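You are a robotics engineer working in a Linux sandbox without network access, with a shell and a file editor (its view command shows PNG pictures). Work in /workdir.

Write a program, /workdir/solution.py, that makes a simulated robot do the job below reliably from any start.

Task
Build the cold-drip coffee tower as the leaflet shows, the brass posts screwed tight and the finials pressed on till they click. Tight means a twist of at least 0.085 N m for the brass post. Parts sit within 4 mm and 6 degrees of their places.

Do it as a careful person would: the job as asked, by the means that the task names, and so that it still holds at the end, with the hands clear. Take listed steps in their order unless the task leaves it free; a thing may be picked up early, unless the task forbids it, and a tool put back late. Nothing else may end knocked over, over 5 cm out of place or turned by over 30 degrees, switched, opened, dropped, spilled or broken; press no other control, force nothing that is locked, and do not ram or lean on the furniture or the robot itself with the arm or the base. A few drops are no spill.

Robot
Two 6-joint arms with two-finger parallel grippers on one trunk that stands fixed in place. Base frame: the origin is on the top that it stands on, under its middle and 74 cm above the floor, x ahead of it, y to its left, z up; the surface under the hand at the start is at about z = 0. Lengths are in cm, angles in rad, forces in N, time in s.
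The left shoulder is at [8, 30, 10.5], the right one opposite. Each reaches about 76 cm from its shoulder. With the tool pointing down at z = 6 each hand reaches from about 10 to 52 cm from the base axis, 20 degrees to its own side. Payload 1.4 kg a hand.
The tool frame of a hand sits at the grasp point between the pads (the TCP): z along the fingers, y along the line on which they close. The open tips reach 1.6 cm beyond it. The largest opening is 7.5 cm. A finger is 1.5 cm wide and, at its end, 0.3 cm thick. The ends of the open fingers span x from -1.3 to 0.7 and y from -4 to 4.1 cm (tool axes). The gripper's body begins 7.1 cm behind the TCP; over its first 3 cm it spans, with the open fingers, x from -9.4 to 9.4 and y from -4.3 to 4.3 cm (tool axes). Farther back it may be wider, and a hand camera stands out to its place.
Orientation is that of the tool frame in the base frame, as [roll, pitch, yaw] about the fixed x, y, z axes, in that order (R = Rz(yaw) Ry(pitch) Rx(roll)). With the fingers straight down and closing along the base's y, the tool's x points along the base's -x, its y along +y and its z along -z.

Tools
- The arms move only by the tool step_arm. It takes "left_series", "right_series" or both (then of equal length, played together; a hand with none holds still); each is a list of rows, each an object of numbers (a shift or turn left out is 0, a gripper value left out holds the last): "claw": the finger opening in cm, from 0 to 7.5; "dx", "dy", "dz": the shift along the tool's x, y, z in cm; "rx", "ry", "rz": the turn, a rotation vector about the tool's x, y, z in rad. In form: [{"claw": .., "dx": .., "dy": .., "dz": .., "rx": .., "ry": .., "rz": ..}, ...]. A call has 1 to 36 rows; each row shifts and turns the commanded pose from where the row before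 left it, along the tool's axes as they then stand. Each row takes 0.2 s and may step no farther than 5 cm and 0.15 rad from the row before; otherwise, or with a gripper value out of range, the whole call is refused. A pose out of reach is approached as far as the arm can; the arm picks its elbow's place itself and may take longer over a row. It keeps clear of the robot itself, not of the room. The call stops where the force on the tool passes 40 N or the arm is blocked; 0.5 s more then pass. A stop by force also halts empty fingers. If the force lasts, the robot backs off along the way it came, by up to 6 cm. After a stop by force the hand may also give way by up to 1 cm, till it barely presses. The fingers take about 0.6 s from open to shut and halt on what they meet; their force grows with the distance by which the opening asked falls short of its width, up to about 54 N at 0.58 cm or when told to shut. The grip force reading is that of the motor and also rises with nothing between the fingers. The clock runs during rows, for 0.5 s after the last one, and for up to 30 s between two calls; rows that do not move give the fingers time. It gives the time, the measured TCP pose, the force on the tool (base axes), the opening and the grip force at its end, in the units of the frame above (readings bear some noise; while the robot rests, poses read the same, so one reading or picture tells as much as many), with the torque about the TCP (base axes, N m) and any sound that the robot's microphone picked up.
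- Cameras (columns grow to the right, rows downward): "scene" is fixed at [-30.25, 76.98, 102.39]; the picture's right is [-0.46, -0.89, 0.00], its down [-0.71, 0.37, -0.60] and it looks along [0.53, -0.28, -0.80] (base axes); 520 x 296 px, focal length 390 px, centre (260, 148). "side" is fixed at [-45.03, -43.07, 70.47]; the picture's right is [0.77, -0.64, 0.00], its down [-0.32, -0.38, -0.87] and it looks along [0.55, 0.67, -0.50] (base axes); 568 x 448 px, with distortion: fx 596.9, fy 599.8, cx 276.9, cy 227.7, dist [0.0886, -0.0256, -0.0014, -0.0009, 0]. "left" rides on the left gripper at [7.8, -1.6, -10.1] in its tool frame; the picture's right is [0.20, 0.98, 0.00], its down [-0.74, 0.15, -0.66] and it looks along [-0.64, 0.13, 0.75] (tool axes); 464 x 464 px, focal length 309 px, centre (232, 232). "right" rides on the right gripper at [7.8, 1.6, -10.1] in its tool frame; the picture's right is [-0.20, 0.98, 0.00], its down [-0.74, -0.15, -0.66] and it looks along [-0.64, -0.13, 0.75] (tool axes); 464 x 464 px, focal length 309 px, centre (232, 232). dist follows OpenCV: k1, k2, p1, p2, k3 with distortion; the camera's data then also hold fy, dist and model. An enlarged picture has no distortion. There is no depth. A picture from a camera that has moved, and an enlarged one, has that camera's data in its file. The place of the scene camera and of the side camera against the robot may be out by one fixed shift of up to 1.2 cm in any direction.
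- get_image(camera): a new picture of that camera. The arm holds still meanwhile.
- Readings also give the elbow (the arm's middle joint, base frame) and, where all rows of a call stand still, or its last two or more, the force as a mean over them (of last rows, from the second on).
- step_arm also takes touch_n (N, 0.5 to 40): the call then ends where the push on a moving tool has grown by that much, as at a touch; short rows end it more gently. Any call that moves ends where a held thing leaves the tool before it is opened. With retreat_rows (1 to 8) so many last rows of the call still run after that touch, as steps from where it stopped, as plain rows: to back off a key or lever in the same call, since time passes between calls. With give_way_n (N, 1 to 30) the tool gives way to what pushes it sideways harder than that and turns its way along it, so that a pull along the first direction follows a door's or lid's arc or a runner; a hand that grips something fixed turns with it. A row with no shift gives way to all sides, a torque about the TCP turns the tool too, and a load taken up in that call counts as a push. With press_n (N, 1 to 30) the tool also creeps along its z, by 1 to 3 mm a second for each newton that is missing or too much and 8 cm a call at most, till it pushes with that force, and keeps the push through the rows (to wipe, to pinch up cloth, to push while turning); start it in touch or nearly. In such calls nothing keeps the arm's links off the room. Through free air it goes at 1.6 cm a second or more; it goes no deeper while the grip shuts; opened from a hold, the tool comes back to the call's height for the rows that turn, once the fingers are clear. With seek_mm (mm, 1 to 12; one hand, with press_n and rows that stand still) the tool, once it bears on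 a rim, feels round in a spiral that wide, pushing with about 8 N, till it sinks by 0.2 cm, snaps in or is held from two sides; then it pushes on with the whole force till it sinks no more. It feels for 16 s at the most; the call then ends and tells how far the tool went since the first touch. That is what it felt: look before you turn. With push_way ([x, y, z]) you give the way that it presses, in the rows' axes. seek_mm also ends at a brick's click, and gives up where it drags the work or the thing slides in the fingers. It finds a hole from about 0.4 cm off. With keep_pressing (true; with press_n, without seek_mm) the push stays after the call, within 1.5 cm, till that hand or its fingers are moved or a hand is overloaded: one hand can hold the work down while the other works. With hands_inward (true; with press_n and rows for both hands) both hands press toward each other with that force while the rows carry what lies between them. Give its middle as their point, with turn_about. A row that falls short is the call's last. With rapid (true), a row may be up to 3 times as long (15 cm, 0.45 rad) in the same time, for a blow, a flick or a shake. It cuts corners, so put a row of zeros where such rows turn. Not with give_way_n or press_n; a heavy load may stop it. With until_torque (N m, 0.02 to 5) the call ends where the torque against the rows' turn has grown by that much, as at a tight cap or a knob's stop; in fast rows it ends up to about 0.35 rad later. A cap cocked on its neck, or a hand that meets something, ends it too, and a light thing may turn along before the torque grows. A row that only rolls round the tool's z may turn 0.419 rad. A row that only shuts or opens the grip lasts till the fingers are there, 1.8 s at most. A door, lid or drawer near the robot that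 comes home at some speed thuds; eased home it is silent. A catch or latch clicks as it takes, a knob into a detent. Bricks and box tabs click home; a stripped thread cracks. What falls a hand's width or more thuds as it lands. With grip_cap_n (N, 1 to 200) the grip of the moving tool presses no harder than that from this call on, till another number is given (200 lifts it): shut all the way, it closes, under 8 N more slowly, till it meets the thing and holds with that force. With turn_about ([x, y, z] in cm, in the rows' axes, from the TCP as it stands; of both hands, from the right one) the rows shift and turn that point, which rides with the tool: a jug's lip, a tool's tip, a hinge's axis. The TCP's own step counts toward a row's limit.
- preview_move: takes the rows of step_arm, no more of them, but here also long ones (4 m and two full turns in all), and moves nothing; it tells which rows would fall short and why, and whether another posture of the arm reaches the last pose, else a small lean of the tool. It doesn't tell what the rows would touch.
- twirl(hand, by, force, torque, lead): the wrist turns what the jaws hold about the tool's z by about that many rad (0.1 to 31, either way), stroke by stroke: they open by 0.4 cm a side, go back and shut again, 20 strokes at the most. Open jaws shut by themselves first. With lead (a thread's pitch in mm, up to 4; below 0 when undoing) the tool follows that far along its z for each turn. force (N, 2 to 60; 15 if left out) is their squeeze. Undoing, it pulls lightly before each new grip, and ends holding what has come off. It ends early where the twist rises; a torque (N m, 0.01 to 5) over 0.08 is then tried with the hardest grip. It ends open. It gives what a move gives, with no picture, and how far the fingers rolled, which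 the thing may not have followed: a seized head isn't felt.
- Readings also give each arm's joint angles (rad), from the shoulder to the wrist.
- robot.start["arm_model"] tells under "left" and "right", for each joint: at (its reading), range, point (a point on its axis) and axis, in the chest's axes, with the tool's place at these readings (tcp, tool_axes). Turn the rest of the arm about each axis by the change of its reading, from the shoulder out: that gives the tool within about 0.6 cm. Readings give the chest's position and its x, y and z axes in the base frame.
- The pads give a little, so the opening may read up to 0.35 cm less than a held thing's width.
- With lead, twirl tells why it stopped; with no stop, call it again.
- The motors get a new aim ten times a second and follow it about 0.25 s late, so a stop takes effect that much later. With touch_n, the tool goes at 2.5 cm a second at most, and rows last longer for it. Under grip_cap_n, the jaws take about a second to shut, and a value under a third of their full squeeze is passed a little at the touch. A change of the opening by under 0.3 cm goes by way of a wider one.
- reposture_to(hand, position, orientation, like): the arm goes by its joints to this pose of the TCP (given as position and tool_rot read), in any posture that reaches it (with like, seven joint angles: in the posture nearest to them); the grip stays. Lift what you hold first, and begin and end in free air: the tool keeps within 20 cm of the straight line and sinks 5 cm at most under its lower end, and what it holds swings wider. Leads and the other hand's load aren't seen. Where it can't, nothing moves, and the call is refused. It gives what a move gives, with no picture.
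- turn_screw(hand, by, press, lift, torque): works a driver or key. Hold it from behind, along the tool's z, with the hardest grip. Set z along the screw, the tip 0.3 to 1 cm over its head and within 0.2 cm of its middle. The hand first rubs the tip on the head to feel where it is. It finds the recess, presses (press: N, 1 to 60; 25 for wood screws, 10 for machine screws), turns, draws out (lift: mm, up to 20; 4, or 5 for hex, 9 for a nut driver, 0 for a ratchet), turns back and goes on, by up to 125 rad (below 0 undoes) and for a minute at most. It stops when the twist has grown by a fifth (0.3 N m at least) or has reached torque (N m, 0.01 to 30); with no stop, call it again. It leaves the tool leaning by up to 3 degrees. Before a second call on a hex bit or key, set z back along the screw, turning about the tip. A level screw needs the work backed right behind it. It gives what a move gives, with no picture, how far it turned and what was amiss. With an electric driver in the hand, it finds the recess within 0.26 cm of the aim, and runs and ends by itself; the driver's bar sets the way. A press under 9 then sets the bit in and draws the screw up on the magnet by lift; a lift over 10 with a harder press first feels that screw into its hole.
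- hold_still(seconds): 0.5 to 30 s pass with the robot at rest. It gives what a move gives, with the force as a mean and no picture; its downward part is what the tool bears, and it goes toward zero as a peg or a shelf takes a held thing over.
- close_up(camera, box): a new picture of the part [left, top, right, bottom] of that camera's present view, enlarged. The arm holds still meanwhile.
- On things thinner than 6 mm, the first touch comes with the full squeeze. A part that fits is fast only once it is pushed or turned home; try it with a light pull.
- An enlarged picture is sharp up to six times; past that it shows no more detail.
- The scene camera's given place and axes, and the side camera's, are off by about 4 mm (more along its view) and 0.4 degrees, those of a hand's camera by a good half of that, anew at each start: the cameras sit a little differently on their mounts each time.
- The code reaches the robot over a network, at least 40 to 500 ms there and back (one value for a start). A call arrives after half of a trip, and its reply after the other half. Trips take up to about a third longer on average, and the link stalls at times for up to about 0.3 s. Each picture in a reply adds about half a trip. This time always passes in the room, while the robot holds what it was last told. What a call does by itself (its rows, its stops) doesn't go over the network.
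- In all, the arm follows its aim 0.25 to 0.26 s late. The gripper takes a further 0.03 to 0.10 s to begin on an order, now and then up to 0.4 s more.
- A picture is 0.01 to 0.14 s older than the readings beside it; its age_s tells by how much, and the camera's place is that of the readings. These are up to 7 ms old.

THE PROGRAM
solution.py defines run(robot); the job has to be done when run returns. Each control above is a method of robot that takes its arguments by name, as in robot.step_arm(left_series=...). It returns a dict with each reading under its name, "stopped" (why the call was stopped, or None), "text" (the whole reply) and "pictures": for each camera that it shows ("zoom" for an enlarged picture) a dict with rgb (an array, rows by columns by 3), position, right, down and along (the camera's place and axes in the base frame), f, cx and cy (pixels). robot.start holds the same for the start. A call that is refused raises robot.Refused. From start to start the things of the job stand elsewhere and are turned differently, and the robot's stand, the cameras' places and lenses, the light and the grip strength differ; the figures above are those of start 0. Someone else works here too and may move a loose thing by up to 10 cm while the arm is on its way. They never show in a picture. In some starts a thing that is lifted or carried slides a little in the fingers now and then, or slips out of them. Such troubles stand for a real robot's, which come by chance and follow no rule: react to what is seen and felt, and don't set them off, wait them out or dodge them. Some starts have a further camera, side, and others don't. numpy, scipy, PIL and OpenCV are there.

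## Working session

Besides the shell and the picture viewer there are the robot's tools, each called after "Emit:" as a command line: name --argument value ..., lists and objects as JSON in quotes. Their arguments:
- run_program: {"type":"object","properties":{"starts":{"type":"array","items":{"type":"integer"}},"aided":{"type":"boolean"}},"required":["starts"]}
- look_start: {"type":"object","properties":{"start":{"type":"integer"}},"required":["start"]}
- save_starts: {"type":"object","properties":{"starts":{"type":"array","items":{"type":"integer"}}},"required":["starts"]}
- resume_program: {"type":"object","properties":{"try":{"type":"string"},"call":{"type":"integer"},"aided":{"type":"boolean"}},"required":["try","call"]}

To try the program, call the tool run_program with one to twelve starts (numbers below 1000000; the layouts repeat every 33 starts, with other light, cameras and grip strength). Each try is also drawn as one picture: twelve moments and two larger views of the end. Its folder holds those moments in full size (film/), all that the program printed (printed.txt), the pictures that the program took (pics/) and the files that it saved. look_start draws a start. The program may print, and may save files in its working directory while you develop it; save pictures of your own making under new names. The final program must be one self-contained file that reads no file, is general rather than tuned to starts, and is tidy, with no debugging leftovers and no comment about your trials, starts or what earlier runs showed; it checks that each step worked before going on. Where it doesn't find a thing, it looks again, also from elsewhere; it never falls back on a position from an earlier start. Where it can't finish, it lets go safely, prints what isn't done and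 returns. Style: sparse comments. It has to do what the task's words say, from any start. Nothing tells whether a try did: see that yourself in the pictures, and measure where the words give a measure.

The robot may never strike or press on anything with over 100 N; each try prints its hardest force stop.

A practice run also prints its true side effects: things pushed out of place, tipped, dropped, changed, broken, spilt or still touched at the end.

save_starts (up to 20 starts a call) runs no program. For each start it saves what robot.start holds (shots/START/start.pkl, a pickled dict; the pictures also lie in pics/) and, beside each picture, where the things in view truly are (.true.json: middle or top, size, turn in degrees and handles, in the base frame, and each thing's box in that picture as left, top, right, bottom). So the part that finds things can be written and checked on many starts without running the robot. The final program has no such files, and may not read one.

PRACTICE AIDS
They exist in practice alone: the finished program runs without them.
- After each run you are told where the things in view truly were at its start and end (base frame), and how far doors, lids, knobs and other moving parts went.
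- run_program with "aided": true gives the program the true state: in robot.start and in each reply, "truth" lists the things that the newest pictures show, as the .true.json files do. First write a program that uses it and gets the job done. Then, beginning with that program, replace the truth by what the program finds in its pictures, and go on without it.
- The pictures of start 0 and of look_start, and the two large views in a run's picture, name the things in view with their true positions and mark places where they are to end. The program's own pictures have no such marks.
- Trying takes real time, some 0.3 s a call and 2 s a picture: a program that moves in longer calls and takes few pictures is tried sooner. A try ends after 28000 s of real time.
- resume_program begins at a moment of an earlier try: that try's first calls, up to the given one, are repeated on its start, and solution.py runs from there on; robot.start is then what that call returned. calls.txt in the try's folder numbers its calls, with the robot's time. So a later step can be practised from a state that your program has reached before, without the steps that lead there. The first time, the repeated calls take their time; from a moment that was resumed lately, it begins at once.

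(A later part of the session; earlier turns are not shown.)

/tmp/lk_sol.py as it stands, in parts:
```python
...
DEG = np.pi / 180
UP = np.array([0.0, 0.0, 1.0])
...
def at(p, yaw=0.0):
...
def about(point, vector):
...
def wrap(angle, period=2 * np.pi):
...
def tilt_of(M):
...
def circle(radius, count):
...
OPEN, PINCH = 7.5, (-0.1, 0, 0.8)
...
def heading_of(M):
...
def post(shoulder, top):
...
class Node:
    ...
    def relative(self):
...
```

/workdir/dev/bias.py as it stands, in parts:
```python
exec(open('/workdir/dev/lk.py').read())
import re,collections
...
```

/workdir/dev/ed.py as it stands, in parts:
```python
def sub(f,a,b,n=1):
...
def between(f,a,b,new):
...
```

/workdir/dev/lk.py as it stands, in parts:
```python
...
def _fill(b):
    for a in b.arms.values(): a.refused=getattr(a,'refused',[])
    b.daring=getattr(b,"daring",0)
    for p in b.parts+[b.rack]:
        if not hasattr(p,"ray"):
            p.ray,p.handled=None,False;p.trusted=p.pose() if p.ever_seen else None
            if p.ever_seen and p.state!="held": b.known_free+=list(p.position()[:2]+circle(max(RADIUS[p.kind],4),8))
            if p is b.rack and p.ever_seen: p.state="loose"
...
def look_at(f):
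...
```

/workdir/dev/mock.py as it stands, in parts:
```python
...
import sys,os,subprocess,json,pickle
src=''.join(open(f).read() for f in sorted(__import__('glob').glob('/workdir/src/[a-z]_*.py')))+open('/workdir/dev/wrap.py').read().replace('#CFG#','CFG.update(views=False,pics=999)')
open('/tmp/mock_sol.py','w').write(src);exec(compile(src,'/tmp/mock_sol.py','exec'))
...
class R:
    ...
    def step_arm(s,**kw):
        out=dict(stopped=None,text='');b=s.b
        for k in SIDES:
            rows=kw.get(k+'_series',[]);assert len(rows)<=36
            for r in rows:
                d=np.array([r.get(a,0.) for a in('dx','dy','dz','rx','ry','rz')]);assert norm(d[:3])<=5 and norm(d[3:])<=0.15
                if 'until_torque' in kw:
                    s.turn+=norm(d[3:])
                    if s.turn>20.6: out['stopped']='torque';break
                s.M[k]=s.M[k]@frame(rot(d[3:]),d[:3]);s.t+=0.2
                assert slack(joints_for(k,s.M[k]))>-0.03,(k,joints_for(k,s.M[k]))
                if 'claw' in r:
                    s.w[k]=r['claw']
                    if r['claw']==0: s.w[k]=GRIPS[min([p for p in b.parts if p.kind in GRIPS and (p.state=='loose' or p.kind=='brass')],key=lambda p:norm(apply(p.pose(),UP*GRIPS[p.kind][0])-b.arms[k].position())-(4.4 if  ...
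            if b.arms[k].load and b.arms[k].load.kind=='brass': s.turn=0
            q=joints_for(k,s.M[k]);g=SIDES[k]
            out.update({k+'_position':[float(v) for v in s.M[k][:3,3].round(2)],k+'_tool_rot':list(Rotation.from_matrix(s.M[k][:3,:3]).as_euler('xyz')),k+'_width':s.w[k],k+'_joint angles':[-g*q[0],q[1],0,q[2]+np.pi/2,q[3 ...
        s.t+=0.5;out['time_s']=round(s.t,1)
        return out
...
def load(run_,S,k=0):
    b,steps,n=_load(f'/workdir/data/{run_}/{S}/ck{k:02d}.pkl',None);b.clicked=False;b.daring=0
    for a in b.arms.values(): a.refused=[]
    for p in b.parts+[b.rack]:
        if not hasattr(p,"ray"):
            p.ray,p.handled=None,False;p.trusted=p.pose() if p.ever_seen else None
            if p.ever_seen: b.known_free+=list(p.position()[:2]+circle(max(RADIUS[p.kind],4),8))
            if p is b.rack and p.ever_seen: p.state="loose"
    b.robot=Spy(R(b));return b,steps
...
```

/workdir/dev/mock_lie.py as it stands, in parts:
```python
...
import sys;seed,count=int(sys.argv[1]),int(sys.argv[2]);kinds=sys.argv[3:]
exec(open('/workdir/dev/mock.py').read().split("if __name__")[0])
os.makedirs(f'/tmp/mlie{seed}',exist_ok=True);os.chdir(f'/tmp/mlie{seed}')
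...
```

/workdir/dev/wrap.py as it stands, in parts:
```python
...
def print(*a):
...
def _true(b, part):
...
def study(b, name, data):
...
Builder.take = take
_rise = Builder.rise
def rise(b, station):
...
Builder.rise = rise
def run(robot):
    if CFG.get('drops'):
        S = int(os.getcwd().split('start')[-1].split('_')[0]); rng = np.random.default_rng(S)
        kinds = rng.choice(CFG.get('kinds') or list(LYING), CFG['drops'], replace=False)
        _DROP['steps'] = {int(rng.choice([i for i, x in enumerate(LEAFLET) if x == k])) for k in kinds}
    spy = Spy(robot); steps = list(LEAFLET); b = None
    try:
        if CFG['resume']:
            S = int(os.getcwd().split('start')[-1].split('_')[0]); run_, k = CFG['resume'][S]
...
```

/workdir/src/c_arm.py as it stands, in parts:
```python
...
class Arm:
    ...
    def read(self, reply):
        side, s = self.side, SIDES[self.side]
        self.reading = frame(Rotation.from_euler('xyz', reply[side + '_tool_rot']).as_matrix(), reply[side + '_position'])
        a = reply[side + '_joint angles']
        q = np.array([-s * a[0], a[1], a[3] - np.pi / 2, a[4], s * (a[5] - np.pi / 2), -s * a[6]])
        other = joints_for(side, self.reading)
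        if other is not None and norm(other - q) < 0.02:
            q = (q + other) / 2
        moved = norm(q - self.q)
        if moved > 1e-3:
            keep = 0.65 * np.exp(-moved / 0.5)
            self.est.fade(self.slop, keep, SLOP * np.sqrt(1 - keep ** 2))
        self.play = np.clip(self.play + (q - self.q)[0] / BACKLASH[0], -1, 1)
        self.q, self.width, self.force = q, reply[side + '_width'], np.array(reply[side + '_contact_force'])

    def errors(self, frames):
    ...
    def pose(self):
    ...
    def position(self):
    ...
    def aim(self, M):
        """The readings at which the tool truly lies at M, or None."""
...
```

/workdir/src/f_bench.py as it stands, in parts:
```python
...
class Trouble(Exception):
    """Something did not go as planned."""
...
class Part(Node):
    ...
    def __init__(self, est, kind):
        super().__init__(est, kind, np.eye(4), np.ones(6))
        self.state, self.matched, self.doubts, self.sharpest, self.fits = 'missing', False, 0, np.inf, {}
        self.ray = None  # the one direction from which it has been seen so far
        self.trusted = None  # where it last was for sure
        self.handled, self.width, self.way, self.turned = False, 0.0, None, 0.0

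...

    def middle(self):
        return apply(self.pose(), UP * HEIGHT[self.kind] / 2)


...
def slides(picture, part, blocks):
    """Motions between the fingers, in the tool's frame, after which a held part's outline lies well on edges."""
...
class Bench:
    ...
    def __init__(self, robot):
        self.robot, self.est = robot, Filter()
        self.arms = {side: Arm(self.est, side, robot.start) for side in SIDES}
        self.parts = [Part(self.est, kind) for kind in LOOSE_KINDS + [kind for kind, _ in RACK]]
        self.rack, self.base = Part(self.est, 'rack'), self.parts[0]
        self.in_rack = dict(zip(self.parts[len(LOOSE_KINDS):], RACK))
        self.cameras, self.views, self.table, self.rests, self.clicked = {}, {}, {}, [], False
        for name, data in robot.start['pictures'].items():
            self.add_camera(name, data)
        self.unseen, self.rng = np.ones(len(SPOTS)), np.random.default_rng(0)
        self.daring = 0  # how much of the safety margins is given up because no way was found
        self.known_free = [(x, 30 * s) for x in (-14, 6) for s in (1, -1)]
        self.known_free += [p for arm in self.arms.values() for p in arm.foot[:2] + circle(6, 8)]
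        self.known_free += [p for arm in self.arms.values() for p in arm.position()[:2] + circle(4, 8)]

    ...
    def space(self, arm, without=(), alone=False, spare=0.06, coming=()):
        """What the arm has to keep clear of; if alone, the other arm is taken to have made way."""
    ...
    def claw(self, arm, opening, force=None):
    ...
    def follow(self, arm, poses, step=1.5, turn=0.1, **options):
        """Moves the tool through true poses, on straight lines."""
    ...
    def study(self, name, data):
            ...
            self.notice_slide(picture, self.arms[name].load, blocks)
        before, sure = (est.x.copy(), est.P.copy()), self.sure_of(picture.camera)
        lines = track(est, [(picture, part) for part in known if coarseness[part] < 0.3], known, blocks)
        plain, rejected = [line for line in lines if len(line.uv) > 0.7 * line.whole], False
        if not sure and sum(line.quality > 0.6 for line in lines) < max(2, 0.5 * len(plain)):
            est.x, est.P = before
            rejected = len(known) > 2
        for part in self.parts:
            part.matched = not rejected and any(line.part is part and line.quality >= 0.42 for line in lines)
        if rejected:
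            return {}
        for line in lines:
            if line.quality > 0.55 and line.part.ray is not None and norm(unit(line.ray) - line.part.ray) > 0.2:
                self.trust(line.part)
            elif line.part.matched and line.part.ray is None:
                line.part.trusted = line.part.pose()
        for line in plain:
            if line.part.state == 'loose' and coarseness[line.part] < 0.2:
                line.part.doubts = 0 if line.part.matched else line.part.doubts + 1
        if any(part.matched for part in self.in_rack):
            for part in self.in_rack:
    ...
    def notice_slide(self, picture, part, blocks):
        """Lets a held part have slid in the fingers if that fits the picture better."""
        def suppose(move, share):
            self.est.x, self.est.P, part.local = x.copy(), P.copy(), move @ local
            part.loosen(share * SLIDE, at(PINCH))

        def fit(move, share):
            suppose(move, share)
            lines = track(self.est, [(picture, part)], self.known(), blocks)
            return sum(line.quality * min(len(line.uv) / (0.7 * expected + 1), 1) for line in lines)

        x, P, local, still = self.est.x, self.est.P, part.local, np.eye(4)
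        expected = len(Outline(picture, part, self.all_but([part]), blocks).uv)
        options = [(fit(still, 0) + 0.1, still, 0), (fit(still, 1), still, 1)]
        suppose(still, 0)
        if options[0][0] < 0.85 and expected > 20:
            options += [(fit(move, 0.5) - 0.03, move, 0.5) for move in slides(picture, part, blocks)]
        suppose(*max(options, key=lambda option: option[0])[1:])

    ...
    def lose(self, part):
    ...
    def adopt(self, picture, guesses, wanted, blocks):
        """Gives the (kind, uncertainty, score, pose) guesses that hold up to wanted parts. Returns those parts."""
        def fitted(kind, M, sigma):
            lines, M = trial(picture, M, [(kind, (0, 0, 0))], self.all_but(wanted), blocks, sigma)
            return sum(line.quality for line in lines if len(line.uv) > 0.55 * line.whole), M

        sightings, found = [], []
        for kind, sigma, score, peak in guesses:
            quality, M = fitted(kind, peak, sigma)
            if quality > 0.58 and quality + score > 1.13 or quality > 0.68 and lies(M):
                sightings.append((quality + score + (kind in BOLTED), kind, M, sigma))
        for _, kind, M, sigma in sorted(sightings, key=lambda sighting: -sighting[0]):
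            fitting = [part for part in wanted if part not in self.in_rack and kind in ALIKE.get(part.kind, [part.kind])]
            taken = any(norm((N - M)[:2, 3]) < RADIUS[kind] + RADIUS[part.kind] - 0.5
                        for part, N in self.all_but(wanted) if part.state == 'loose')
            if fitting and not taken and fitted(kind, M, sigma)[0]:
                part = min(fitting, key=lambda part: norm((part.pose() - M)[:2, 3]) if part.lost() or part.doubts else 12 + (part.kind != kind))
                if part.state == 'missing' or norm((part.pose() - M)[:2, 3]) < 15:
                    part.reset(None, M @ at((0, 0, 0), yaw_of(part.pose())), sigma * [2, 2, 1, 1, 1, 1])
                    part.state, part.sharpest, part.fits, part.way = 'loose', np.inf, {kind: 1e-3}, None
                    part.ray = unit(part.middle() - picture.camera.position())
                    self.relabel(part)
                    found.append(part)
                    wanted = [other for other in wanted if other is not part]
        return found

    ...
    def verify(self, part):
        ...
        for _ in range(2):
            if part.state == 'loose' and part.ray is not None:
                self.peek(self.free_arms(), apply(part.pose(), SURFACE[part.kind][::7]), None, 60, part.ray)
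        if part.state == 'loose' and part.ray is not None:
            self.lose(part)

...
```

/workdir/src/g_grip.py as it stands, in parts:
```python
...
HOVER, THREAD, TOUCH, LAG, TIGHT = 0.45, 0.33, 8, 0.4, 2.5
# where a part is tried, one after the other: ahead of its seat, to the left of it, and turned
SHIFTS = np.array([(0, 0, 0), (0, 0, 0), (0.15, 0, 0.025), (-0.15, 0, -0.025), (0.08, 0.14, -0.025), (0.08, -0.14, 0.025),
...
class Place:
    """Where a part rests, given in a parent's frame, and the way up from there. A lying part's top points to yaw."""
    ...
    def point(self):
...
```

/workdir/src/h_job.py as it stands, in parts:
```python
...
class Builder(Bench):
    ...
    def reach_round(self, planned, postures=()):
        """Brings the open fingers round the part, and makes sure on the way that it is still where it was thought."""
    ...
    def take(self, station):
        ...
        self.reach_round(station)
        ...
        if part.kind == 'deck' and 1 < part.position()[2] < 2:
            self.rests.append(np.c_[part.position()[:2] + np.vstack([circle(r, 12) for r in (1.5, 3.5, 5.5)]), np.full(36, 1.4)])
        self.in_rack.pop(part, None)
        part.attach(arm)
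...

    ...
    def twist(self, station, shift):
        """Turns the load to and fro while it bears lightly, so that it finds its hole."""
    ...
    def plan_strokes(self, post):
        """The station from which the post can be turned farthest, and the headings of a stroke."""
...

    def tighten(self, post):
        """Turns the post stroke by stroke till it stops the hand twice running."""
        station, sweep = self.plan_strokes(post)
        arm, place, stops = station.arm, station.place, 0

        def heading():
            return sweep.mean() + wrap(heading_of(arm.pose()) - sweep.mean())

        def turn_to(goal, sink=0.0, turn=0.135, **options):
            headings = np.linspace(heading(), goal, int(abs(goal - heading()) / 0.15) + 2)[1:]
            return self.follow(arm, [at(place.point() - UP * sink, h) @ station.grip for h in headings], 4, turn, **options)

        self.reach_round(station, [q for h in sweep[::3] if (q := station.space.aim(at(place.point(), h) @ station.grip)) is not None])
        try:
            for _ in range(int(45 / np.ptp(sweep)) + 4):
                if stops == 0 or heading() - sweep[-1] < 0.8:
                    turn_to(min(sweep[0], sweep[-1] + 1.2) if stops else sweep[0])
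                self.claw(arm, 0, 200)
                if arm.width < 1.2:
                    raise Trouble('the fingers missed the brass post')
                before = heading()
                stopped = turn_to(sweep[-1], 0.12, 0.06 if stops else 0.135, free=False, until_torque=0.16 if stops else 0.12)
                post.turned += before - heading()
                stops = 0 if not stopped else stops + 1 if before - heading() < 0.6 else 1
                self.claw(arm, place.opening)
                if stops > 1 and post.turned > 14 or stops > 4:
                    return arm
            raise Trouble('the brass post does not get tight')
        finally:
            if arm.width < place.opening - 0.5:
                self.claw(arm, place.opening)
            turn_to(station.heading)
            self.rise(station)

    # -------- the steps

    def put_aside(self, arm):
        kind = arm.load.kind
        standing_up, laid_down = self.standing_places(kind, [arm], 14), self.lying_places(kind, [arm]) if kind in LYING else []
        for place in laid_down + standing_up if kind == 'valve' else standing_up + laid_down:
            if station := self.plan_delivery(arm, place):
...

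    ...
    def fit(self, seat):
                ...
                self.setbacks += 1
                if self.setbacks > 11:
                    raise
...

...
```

```bash
cd /workdir; export OMP_NUM_THREADS=1; python - <<'E'
exec(open('/workdir/dev/ed.py').read())
between('/workdir/dev/wrap.py','_rise = Builder.rise','def run(robot):','')
sub('c_arm.py',"""        self.q, self.width, self.force = q, reply[side + '_width'], np.array(reply[side + '_contact_force'])
""","""        self.q, self.width = q, reply[side + '_width']
        self.force, self.torque = np.array(reply[side + '_contact_force']), np.array(reply[side + '_wrist_torque'])
""")
between('h_job.py','    def tighten(self, post):','    # -------- the steps','''    def tighten(self, post):
        """Turns the post stroke by stroke till it stands firm against a steady twist. Returns the arm that did it."""
        def heading():
            return sweep.mean() + wrap(heading_of(arm.pose()) - sweep.mean())

        def turn_to(goal, sink=0.0, **options):
            headings = np.linspace(heading(), goal, int(abs(goal - heading()) / 0.15) + 2)[1:]
            return self.follow(arm, [at(place.point() - UP * sink, h) @ station.grip for h in headings], 4, 0.135, **options)

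        def screw_to(goal, **options):
            """Returns the twist with which the post resists at the end, or infinity if that stopped the hand."""
            before = heading()
            stopped = turn_to(goal, 0.12, free=False, **options)
            post.turned += before - heading()
            return np.inf if stopped else arm.torque[2] + np.cross(arm.position() - place.point(), arm.force)[2] / 100

        station, sweep = self.plan_strokes(post)
        arm, place, limit, resists, firm = station.arm, station.place, 0.13, False, 0
        self.reach_round(station, [q for h in sweep[::3] if (q := station.space.aim(at(place.point(), h) @ station.grip)) is not None])
        try:
            for _ in range(int(45 / np.ptp(sweep)) + 6):
                if not resists or heading() - sweep[-1] < 0.4:
                    turn_to(min(sweep[0], sweep[-1] + 1.2) if resists else sweep[0])
                self.claw(arm, 0, 200)
                if arm.width < 1.2:
                    raise Trouble('the fingers missed the brass post')
                if resists:  # the joints' friction can also stop a stroke
                    resists = np.median([screw_to(h, rest=2) for h in heading() - 0.05 * np.arange(1, 5)]) > FIRM
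                    firm, limit = firm + resists, min(limit + 0.04, 0.25)
                    if resists and post.turned > 17 or firm > 3:
                        return arm
                resists = resists or screw_to(sweep[-1], until_torque=limit) > 0.9 * FIRM
                self.claw(arm, place.opening)
            raise Trouble('the brass post does not get tight')
        finally:
            if arm.width < place.opening - 0.5:
                self.claw(arm, place.opening)
            turn_to(station.heading)
            self.rise(station)

''')
sub('g_grip.py',"# where a part is tried","FIRM = 0.16  # N m: the twist that is asked for, and the joints' friction on top of it\n# where a part is tried")
sub('/workdir/dev/mock.py',"k+'_wrist_torque':[0,0,0]","k+'_wrist_torque':[0,0,0.3*(s.turn>18.8)]")
sub('/workdir/dev/mock.py',"if s.turn>20.6:","if s.turn>18.8:")
# deck sag
sub('f_bench.py',"""            options += [(fit(move, 0.5) - 0.03, move, 0.5) for move in slides(picture, part, blocks)]
""","""            axis = np.cross(part.relative()[:3, 2], (0, 1, 0))
            sags = [about(PINCH, axis * angle * DEG) for angle in (-7, -3, 3, 7) if part.kind == 'deck']
            options += [(fit(move, 0.5) - 0.03, move, 0.5) for move in slides(picture, part, blocks) + sags]
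""")
# finial look-alikes
sub('f_bench.py',"""    def middle(self):
""","""    def least(self):
        """The quality from which an outline counts as this part. Many a corner looks a little like a finial."""
        return 0.55 if self.kind == 'finial' and self.state == 'loose' else 0.42

    def middle(self):
""")
sub('f_bench.py',"any(line.part is part and line.quality >= 0.42 for line in lines)","any(line.part is part and line.quality >= part.least() for line in lines)")
sub('f_bench.py',"if line.quality > 0.55 and line.part.ray is not None","if line.quality > line.part.least() + 0.13 and line.part.ray is not None")
sub('f_bench.py',"""        if part.state == 'loose' and part.ray is not None:
            self.lose(part)
""","""        if part.state == 'loose' and part.ray is not None:
            self.decoys.append(part.position())
            self.lose(part)
""")
sub('f_bench.py',"self.cameras, self.views, self.table, self.rests, self.clicked = {}, {}, {}, [], False","self.cameras, self.views, self.table, self.rests, self.decoys, self.clicked = {}, {}, {}, [], [], False")
sub('f_bench.py',"""            quality, M = fitted(kind, peak, sigma)
""","""            quality, M = fitted(kind, peak, sigma)
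            quality -= 0.08 * min(sum(norm(M[:3, 3] - decoy) < 2 for decoy in self.decoys), 2)
""")
# a deck can go back onto its rest
sub('h_job.py',"""            self.rests.append(np.c_[part.position()[:2] + np.vstack([circle(r, 12) for r in (1.5, 3.5, 5.5)]), np.full(36, 1.4)])
""","""            self.rests.append(np.c_[part.position()[:2] + np.vstack([circle(r, 12) for r in (1.5, 3.5, 5.5)]), np.ones(36)])
            part.homes = [Place(part.kind, None, part.position(), place.way)]
""")
sub('f_bench.py',"self.handled, self.width, self.way, self.turned = False, 0.0, None, 0.0","self.handled, self.width, self.way, self.turned, self.homes = False, 0.0, None, 0.0, []")
sub('h_job.py',"else standing_up + laid_down:","else arm.load.homes + standing_up + laid_down:")
sub('h_job.py',"if self.setbacks > 11:","if self.setbacks > 15:")
sub('/workdir/dev/mock.py',"for a in b.arms.values(): a.refused=[]","for a in b.arms.values(): a.refused=[]\n    b.decoys=[]\n    for p in b.parts: p.homes=[]")
sub('/workdir/dev/lk.py',"""    b.daring=getattr(b,"daring",0)""","""    b.daring=getattr(b,"daring",0);b.decoys=getattr(b,"decoys",[])""")
E
cat > my/t1.py <<'E'
exec(open('/workdir/dev/lk.py').read())
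for n in (498,499,501,507):
    b,name,data=look_at('data/027/36/looks/%04d.pkl'%n);out=b.study(name,data);p=b.arms[name].load
    print(n,out[p].quality,p.middle()-_true(b,p)['centre'],tilt_of(p.pose())/DEG)
for n in (18,22):
    b,name,data=look_at('data/027/40/looks/%04d.pkl'%n);out=b.study(name,data)
    print(n,[(p.state,p.position(),p.ray is None) for p in b.parts if p.kind=='finial'])
E
python my/t1.py; cat dev/bias.py | head -40; python dev/bias.py 027 | tail -30
```

```text
498 0.3753058158770716 [-0.23  0.19  0.52] 1.120772345153999
499 0.28643526575367045 [-0.35  0.18  0.44] 1.0208156205718846
501 0.3137164188526539 [-0.35  0.23  0.55] 0.0981344030679903
507 0.29549209388950715 [-0.39  0.24  0.51] 0.11876232125822372
18 [('loose', array([11.13, 40.39,  0.  ]), True), ('loose', array([15.26, 68.34, -0.  ]), True), ('loose', array([ 20.36, -52.2 ,   0.  ]), False)]
22 [('loose', array([11.17, 40.34, -0.  ]), True), ('loose', array([15.26, 68.3 , -0.  ]), True), ('loose', array([ 20.58, -52.1 ,   0.  ]), True)]
exec(open('/workdir/dev/lk.py').read())
import re,collections
R=collections.defaultdict(list)
for f in sorted(sum([glob.glob(f'/workdir/data/{r}/*/log.txt') for r in sys.argv[1].split(',')],[])):
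    lines=open(f).read().split('\n');done=True
    for i,l in enumerate(lines):
        if m:=re.match(r' > set_down St\((\w) (\w+) h(\S+) lean(\S+) .* at \[(.*)\]',l): kind=m[2];head=float(m[3]);lean=float(m[4]);done=float(m[5].split()[2])<1
        if l.startswith(' < line_up') and not done and (len(sys.argv)<3 or kind in sys.argv[2:]):
            done=True
            n=[int(x.split()[0]) for x in lines[i-3:i] if ' look ' in x]
            if not n: continue
            try: b,name,data=look_at(f[:-7]+'looks/%04d.pkl'%n[-1])
            except Exception as e: continue
            _study(b,name,data);part=b.holder().load
            t=_true(b,part)
            ref={'brass':None,'beaker':None,'deck':None}.get(kind,0)
            if not t or norm(part.middle()-t['centre'])>1: continue
            cands=[p for p in b.parts if p.state=='built' and p.kind==(RESTS_ON[kind][0] if kind in RESTS_ON else 'black' if b.built('black') else 'brass')]
            cands=sorted(cands,key=lambda p:norm(p.middle()-part.position()))[:3 if kind=='deck' else 1]
            es=[p.middle()-tt['centre'] for p in cands if (tt:=_true(b,p)) and norm(p.middle()-tt['centre'])<1]
            if not es: continue
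            e=rz(-head*DEG)@(part.middle()-t['centre']-np.mean(es,0));e[1]*=SIDES[b.holder().side]
            R[kind].append((*e,lean))
for k,v in R.items():
    v=np.array(v);print(k,len(v),'mean',v[:,:3].mean(0),'sd',v[:,:3].std(0),'max',np.abs(v[:,:3]).max(0),'lean %.0f'%v[:,3].mean())
brass 10 mean [ 0.04 -0.02  0.04] sd [0.09 0.06 0.05] max [0.22 0.17 0.09] lean 20
collar 12 mean [-0.07 -0.01  0.02] sd [0.05 0.04 0.03] max [0.16 0.09 0.1 ] lean 22
deck 23 mean [ 0.03 -0.   -0.02] sd [0.04 0.04 0.05] max [0.09 0.08 0.1 ] lean 30
narrow 12 mean [ 0.03  0.03 -0.01] sd [0.08 0.08 0.03] max [0.26 0.25 0.08] lean 27
filter 12 mean [ 0.09  0.04 -0.05] sd [0.04 0.03 0.03] max [0.14 0.1  0.12] lean 28
spreader 12 mean [-0.02  0.   -0.08] sd [0.05 0.03 0.05] max [0.13 0.06 0.15] lean 25
black 24 mean [ 0.01  0.01 -0.  ] sd [0.07 0.05 0.05] max [0.14 0.11 0.08] lean 28
finial 13 mean [-0.01  0.02 -0.01] sd [0.08 0.03 0.03] max [0.16 0.07 0.07] lean 34
wide 11 mean [ 0.05  0.   -0.09] sd [0.06 0.04 0.07] max [0.19 0.07 0.18] lean 39
valve 12 mean [-0.17 -0.    0.03] sd [0.22 0.05 0.04] max [0.77 0.11 0.08] lean 46
lid 11 mean [-0.06  0.01 -0.01] sd [0.03 0.05 0.02] max [0.11 0.11 0.04] lean 46  File "<stdin>", line 59
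    ""","""    def least(self):
        ^^^^^^^^^^^^^^^^^^^^^^^
SyntaxError: invalid syntax. Perhaps you forgot a comma?
```

```bash
cd /workdir; export OMP_NUM_THREADS=1; cat > my/e.py <<'E'
exec(open('/workdir/dev/ed.py').read())
between('/workdir/dev/wrap.py','_rise = Builder.rise','def run(robot):','')
sub('c_arm.py',"""        self.q, self.width, self.force = q, reply[side + '_width'], np.array(reply[side + '_contact_force'])
""","""        self.q, self.width = q, reply[side + '_width']
        self.force, self.torque = np.array(reply[side + '_contact_force']), np.array(reply[side + '_wrist_torque'])
""")
between('h_job.py','    def tighten(self, post):','    # -------- the steps','''    def tighten(self, post):
        """Turns the post stroke by stroke till it stands firm against a steady twist. Returns the arm that did it."""
        def heading():
            return sweep.mean() + wrap(heading_of(arm.pose()) - sweep.mean())

        def turn_to(goal, sink=0.0, **options):
            headings = np.linspace(heading(), goal, int(abs(goal - heading()) / 0.15) + 2)[1:]
            return self.follow(arm, [at(place.point() - UP * sink, h) @ station.grip for h in headings], 4, 0.135, **options)

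        def screw_to(goal, **options):
            """Returns the twist with which the post resists at the end, or infinity if that stopped the hand."""
            before = heading()
            stopped = turn_to(goal, 0.12, free=False, **options)
            post.turned += before - heading()
            return np.inf if stopped else arm.torque[2] + np.cross(arm.position() - place.point(), arm.force)[2] / 100

        station, sweep = self.plan_strokes(post)
        arm, place, limit, resists, firm = station.arm, station.place, 0.13, False, 0
        self.reach_round(station, [q for h in sweep[::3] if (q := station.space.aim(at(place.point(), h) @ station.grip)) is not None])
        try:
            for _ in range(int(45 / np.ptp(sweep)) + 6):
                if not resists or heading() - sweep[-1] < 0.4:
                    turn_to(min(sweep[0], sweep[-1] + 1.2) if resists else sweep[0])
                self.claw(arm, 0, 200)
                if arm.width < 1.2:
                    raise Trouble('the fingers missed the brass post')
                if resists:  # the joints' friction can also stop a stroke
                    resists = np.median([screw_to(h, rest=2) for h in heading() - 0.05 * np.arange(1, 5)]) > FIRM
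                    firm, limit = firm + resists, min(limit + 0.04, 0.25)
                    if resists and post.turned > 17 or firm > 3:
                        return arm
                resists = resists or screw_to(sweep[-1], until_torque=limit) > 0.9 * FIRM
                self.claw(arm, place.opening)
            raise Trouble('the brass post does not get tight')
        finally:
            if arm.width < place.opening - 0.5:
                self.claw(arm, place.opening)
            turn_to(station.heading)
            self.rise(station)

''')
sub('g_grip.py',"# where a part is tried","FIRM = 0.16  # N m: the twist that is asked for, and the joints' friction on top of it\n# where a part is tried")
sub('/workdir/dev/mock.py',"k+'_wrist_torque':[0,0,0]","k+'_wrist_torque':[0,0,0.3*(s.turn>18.8)]")
sub('/workdir/dev/mock.py',"if s.turn>20.6:","if s.turn>18.8:")
# deck sag
sub('f_bench.py',"""            options += [(fit(move, 0.5) - 0.03, move, 0.5) for move in slides(picture, part, blocks)]
""","""            axis = np.cross(part.relative()[:3, 2], (0, 1, 0))
            sags = [about(PINCH, axis * angle * DEG) for angle in (-7, -3, 3, 7) if part.kind == 'deck']
            options += [(fit(move, 0.5) - 0.03, move, 0.5) for move in slides(picture, part, blocks) + sags]
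""")
# finial look-alikes
sub('f_bench.py',"""    def middle(self):
""",'''    def least(self):
        """The quality from which an outline counts as this part. Many a corner looks a little like a finial."""
        return 0.55 if self.kind == 'finial' and self.state == 'loose' else 0.42

    def middle(self):
''')
sub('f_bench.py',"any(line.part is part and line.quality >= 0.42 for line in lines)","any(line.part is part and line.quality >= part.least() for line in lines)")
sub('f_bench.py',"if line.quality > 0.55 and line.part.ray is not None","if line.quality > line.part.least() + 0.13 and line.part.ray is not None")
sub('f_bench.py',"""        if part.state == 'loose' and part.ray is not None:
            self.lose(part)
""","""        if part.state == 'loose' and part.ray is not None:
            self.decoys.append(part.position())
            self.lose(part)
""")
sub('f_bench.py',"self.cameras, self.views, self.table, self.rests, self.clicked = {}, {}, {}, [], False","self.cameras, self.views, self.table, self.rests, self.decoys, self.clicked = {}, {}, {}, [], [], False")
sub('f_bench.py',"""            quality, M = fitted(kind, peak, sigma)
""","""            quality, M = fitted(kind, peak, sigma)
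            quality -= 0.08 * min(sum(norm(M[:3, 3] - decoy) < 2 for decoy in self.decoys), 2)
""")
# a deck can go back onto its rest
sub('h_job.py',"""            self.rests.append(np.c_[part.position()[:2] + np.vstack([circle(r, 12) for r in (1.5, 3.5, 5.5)]), np.full(36, 1.4)])
""","""            self.rests.append(np.c_[part.position()[:2] + np.vstack([circle(r, 12) for r in (1.5, 3.5, 5.5)]), np.ones(36)])
            part.homes = [Place(part.kind, None, part.position(), place.way)]
""")
sub('f_bench.py',"self.handled, self.width, self.way, self.turned = False, 0.0, None, 0.0","self.handled, self.width, self.way, self.turned, self.homes = False, 0.0, None, 0.0, []")
sub('h_job.py',"else standing_up + laid_down:","else arm.load.homes + standing_up + laid_down:")
sub('h_job.py',"if self.setbacks > 11:","if self.setbacks > 15:")
sub('/workdir/dev/mock.py',"for a in b.arms.values(): a.refused=[]","for a in b.arms.values(): a.refused=[]\n    b.decoys=[]\n    for p in b.parts: p.homes=[]")
sub('/workdir/dev/lk.py',"""    b.daring=getattr(b,"daring",0)""","""    b.daring=getattr(b,"daring",0);b.decoys=getattr(b,"decoys",[])""")
E
python my/e.py && python my/t1.py; W=200 dev/ctx.sh 027/33 "STEP 17" 0 50
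```

```text
498 0.8127626412912647 [0.09 0.12 0.07] 3.7057506407187493
499 0.810166504485769 [ 0.01  0.07 -0.02] 3.696656429908524
501 0.8068239580374088 [-0.01  0.14  0.11] 3.8300128673270457
507 0.8050802373943396 [-0.04  0.15  0.05] 3.922393161928033
18 [('loose', array([11.13, 40.39,  0.  ]), True), ('loose', array([15.26, 68.34, -0.  ]), True), ('loose', array([ 20.36, -52.2 ,   0.  ]), False)]
22 [('loose', array([11.17, 40.34, -0.  ]), True), ('loose', array([15.26, 68.3 , -0.  ]), True), ('loose', array([ 20.58, -52.1 ,   0.  ]), False)]
STEP 17 valve call 588 t 1056.6 cpu 95
 > carry Place(valve [13.3 60.9 1.1]) Place(valve [36.68 36.77 21.07])
 > plan Place(valve [13.3 60.9 1.1]) Place(valve [36.68 36.77 21.07])
 < plan [St(l valve h75 lean45 cost0.4 at [13.3 60.9 1.1]) .. St(l valve h17 lean45 cost0.7 at [36.68 36.77 21.07])] cpu0.3
 > take St(l valve h75 lean45 cost0.4 at [13.3 60.9 1.1])
 589 t1060 step l n1 claw 3.4 [36.41, 36.67, 31.6] F [-1.0, -0.5, -3.2] w 3.92 0.0 
 590 t1064 step l n17 claw 3.4 [13.26, 60.24, 18.65] F [0.7, 1.7, 1.8] w 3.35 0.1 
 591 look left f309 cpu0.1 valveL:0.87/37 
 592 t1066 step l n7 [13.13, 60.45, 13.53] F [1.3, -0.9, 1.7] w 3.35 0.0 
 593 look left f309 cpu0.1 valveL:0.84/88 
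 594 t1068 step l n5 [13.09, 60.51, 10.6] F [1.1, -0.2, 1.4] w 3.35 0.0 
 595 t1069 step l n1 claw 0.0 {'grip_cap_n': 200} [13.16, 60.54, 10.56] F [-1.3, 0.1, 2.4] w 0.83 54.1 
 596 t1071 step l n7 [13.46, 60.52, 18.84] F [-0.8, -1.7, -3.1] w 0.83 54.0 
 > set_down St(l valve h17 lean45 cost0.7 at [36.68 36.77 21.07])
 597 t1075 step l n15 [36.09, 36.3, 37.98] F [-0.7, 1.0, 0.4] w 0.82 53.8 
 598 look left f309 cpu0.2 wideB:0.72/33 valveH:0.81/77 
 held est-true [ 0.15 -0.12 0.03] tilt est 3.3 true 3 true [36.5, 36.7, 33.7]
 599 t1077 step l n5 [36.08, 36.65, 33.55] F [2.0, 0.0, 4.1] w 0.82 53.4 
 600 t1079 step l n5 [36.19, 36.75, 32.11] F [2.5, -0.5, 3.0] w 0.82 54.3 
 601 look left f772 cpu0.5 deckB:0.91/2 wideB:0.70/77 valveH:0.95/16 
 held est-true [-0.49 -0.48 0.19] tilt est 4.7 true 0 true [36.4, 37.0, 27.8]
 602 t1081 step l n4 [36.59, 36.72, 32.0] F [1.2, 0.7, 1.8] w 0.82 54.4 
 603 look left f772 cpu0.3 deckB:0.84/2 wideB:0.69/74 valveH:0.96/16 
 held est-true [-0.55 -0.45 0.07] tilt est 0.3 true 4 true [37.1, 37.2, 27.8]
 < line_up None off [-0.08 -0.01 2.08] h 2.08 tilt 0.3 cpu0.8
 604 t1083 step l n4 [36.78, 36.97, 31.74] F [-1.8, -1.3, -1.4] w 0.82 53.6 
 605 t1084 step l n4 [36.93, 36.98, 31.7] F [1.3, -0.4, 4.8] w 0.82 54.4 
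 < lower off [0.46 0.11 1.8 ] h 1.84 tilt 1.2 cpu0.0
 606 t1087 step l n14 [36.87, 37.1, 31.74] F [0.8, -1.2, 1.3] w 0.82 54.1 
 < twist None off [0.32 0.21 1.86] h 1.86 tilt 0.9 cpu0.0
 607 t1089 step l n4 [36.94, 36.89, 31.71] F [-2.3, -0.3, -2.4] w 0.82 54.1 
 608 t1090 step l n5 [37.12, 36.82, 31.66] F [0.0, 0.4, 5.0] w 0.82 54.0 
 < lower off [0.68 0.12 1.77] h 1.81 tilt 2.0 cpu0.0
 609 look left f309 cpu0.3 deckB:0.95/9 wideB:0.68/76 finiaB:0.78/83 valveH:0.90/34 
 held est-true [-0.52 -0.5 -0.02] tilt est 0.6 true 6 true [37.7, 37.4, 27.5]
 610 t1092 step l n4 [36.71, 36.73, 32.22] F [0.5, 0.6, -2.3] w 0.82 53.7 
 611 look left f772 cpu0.2 deckB:0.78/2 wideB:0.66/71 valveH:0.93/17 
 held est-true [-0.55 -0.45 -0.02] tilt est 0.8 true 7 true [37.4, 37.2, 28.0]
 612 t1094 step l n2 [36.69, 36.83, 32.34] F [-1.2, 0.0, -3.7] w 0.82 54.1 
 613 look left f772 cpu0.3 deckB:0.96/1 wideB:0.67/71 valveH:0.96/18 
 held est-true [-0.51 -0.45 0.02] tilt est 0.4 true 6 true [37.3, 37.3, 28.1]
 614 t1095 step l n2 [36.54, 36.9, 32.21] F [-0.6, -0.5, -1.5] w 0.82 53.9 
 615 look left f772 cpu0.2 deckB:0.98/1 wideB:0.67/72 valveH:0.94/17 
 held est-true [-0.58 -0.44 -0. ] tilt est 0.3 true 6 true [37.2, 37.3, 28.0]
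 < line_up None off [-0.01 0.08 2.2 ] h 2.20 tilt 0.3 cpu0.8
 616 t1097 step l n4 [36.47, 36.72, 31.86] F [1.2, -0.1, 2.4] w 0.82 53.8 
 617 t1098 step l n4 [36.64, 36.84, 31.7] F [2.6, -1.1, 3.8] w 0.82 54.2 
 618 t1100 step l n5 [36.79, 36.99, 31.65] F [-1.4, -1.1, 1.3] w 0.82 53.9 
 < lower off [0.42 0.16 1.63] h 1.63 tilt 1.3 cpu0.0
 619 t1103 step l n14 [36.72, 36.95, 31.69] F [1.2, -0.1, 3.3] w 0.82 53.8 
 < twist None off [0.27 0.28 1.69] h 1.69 tilt 1.1 cpu0.0
```

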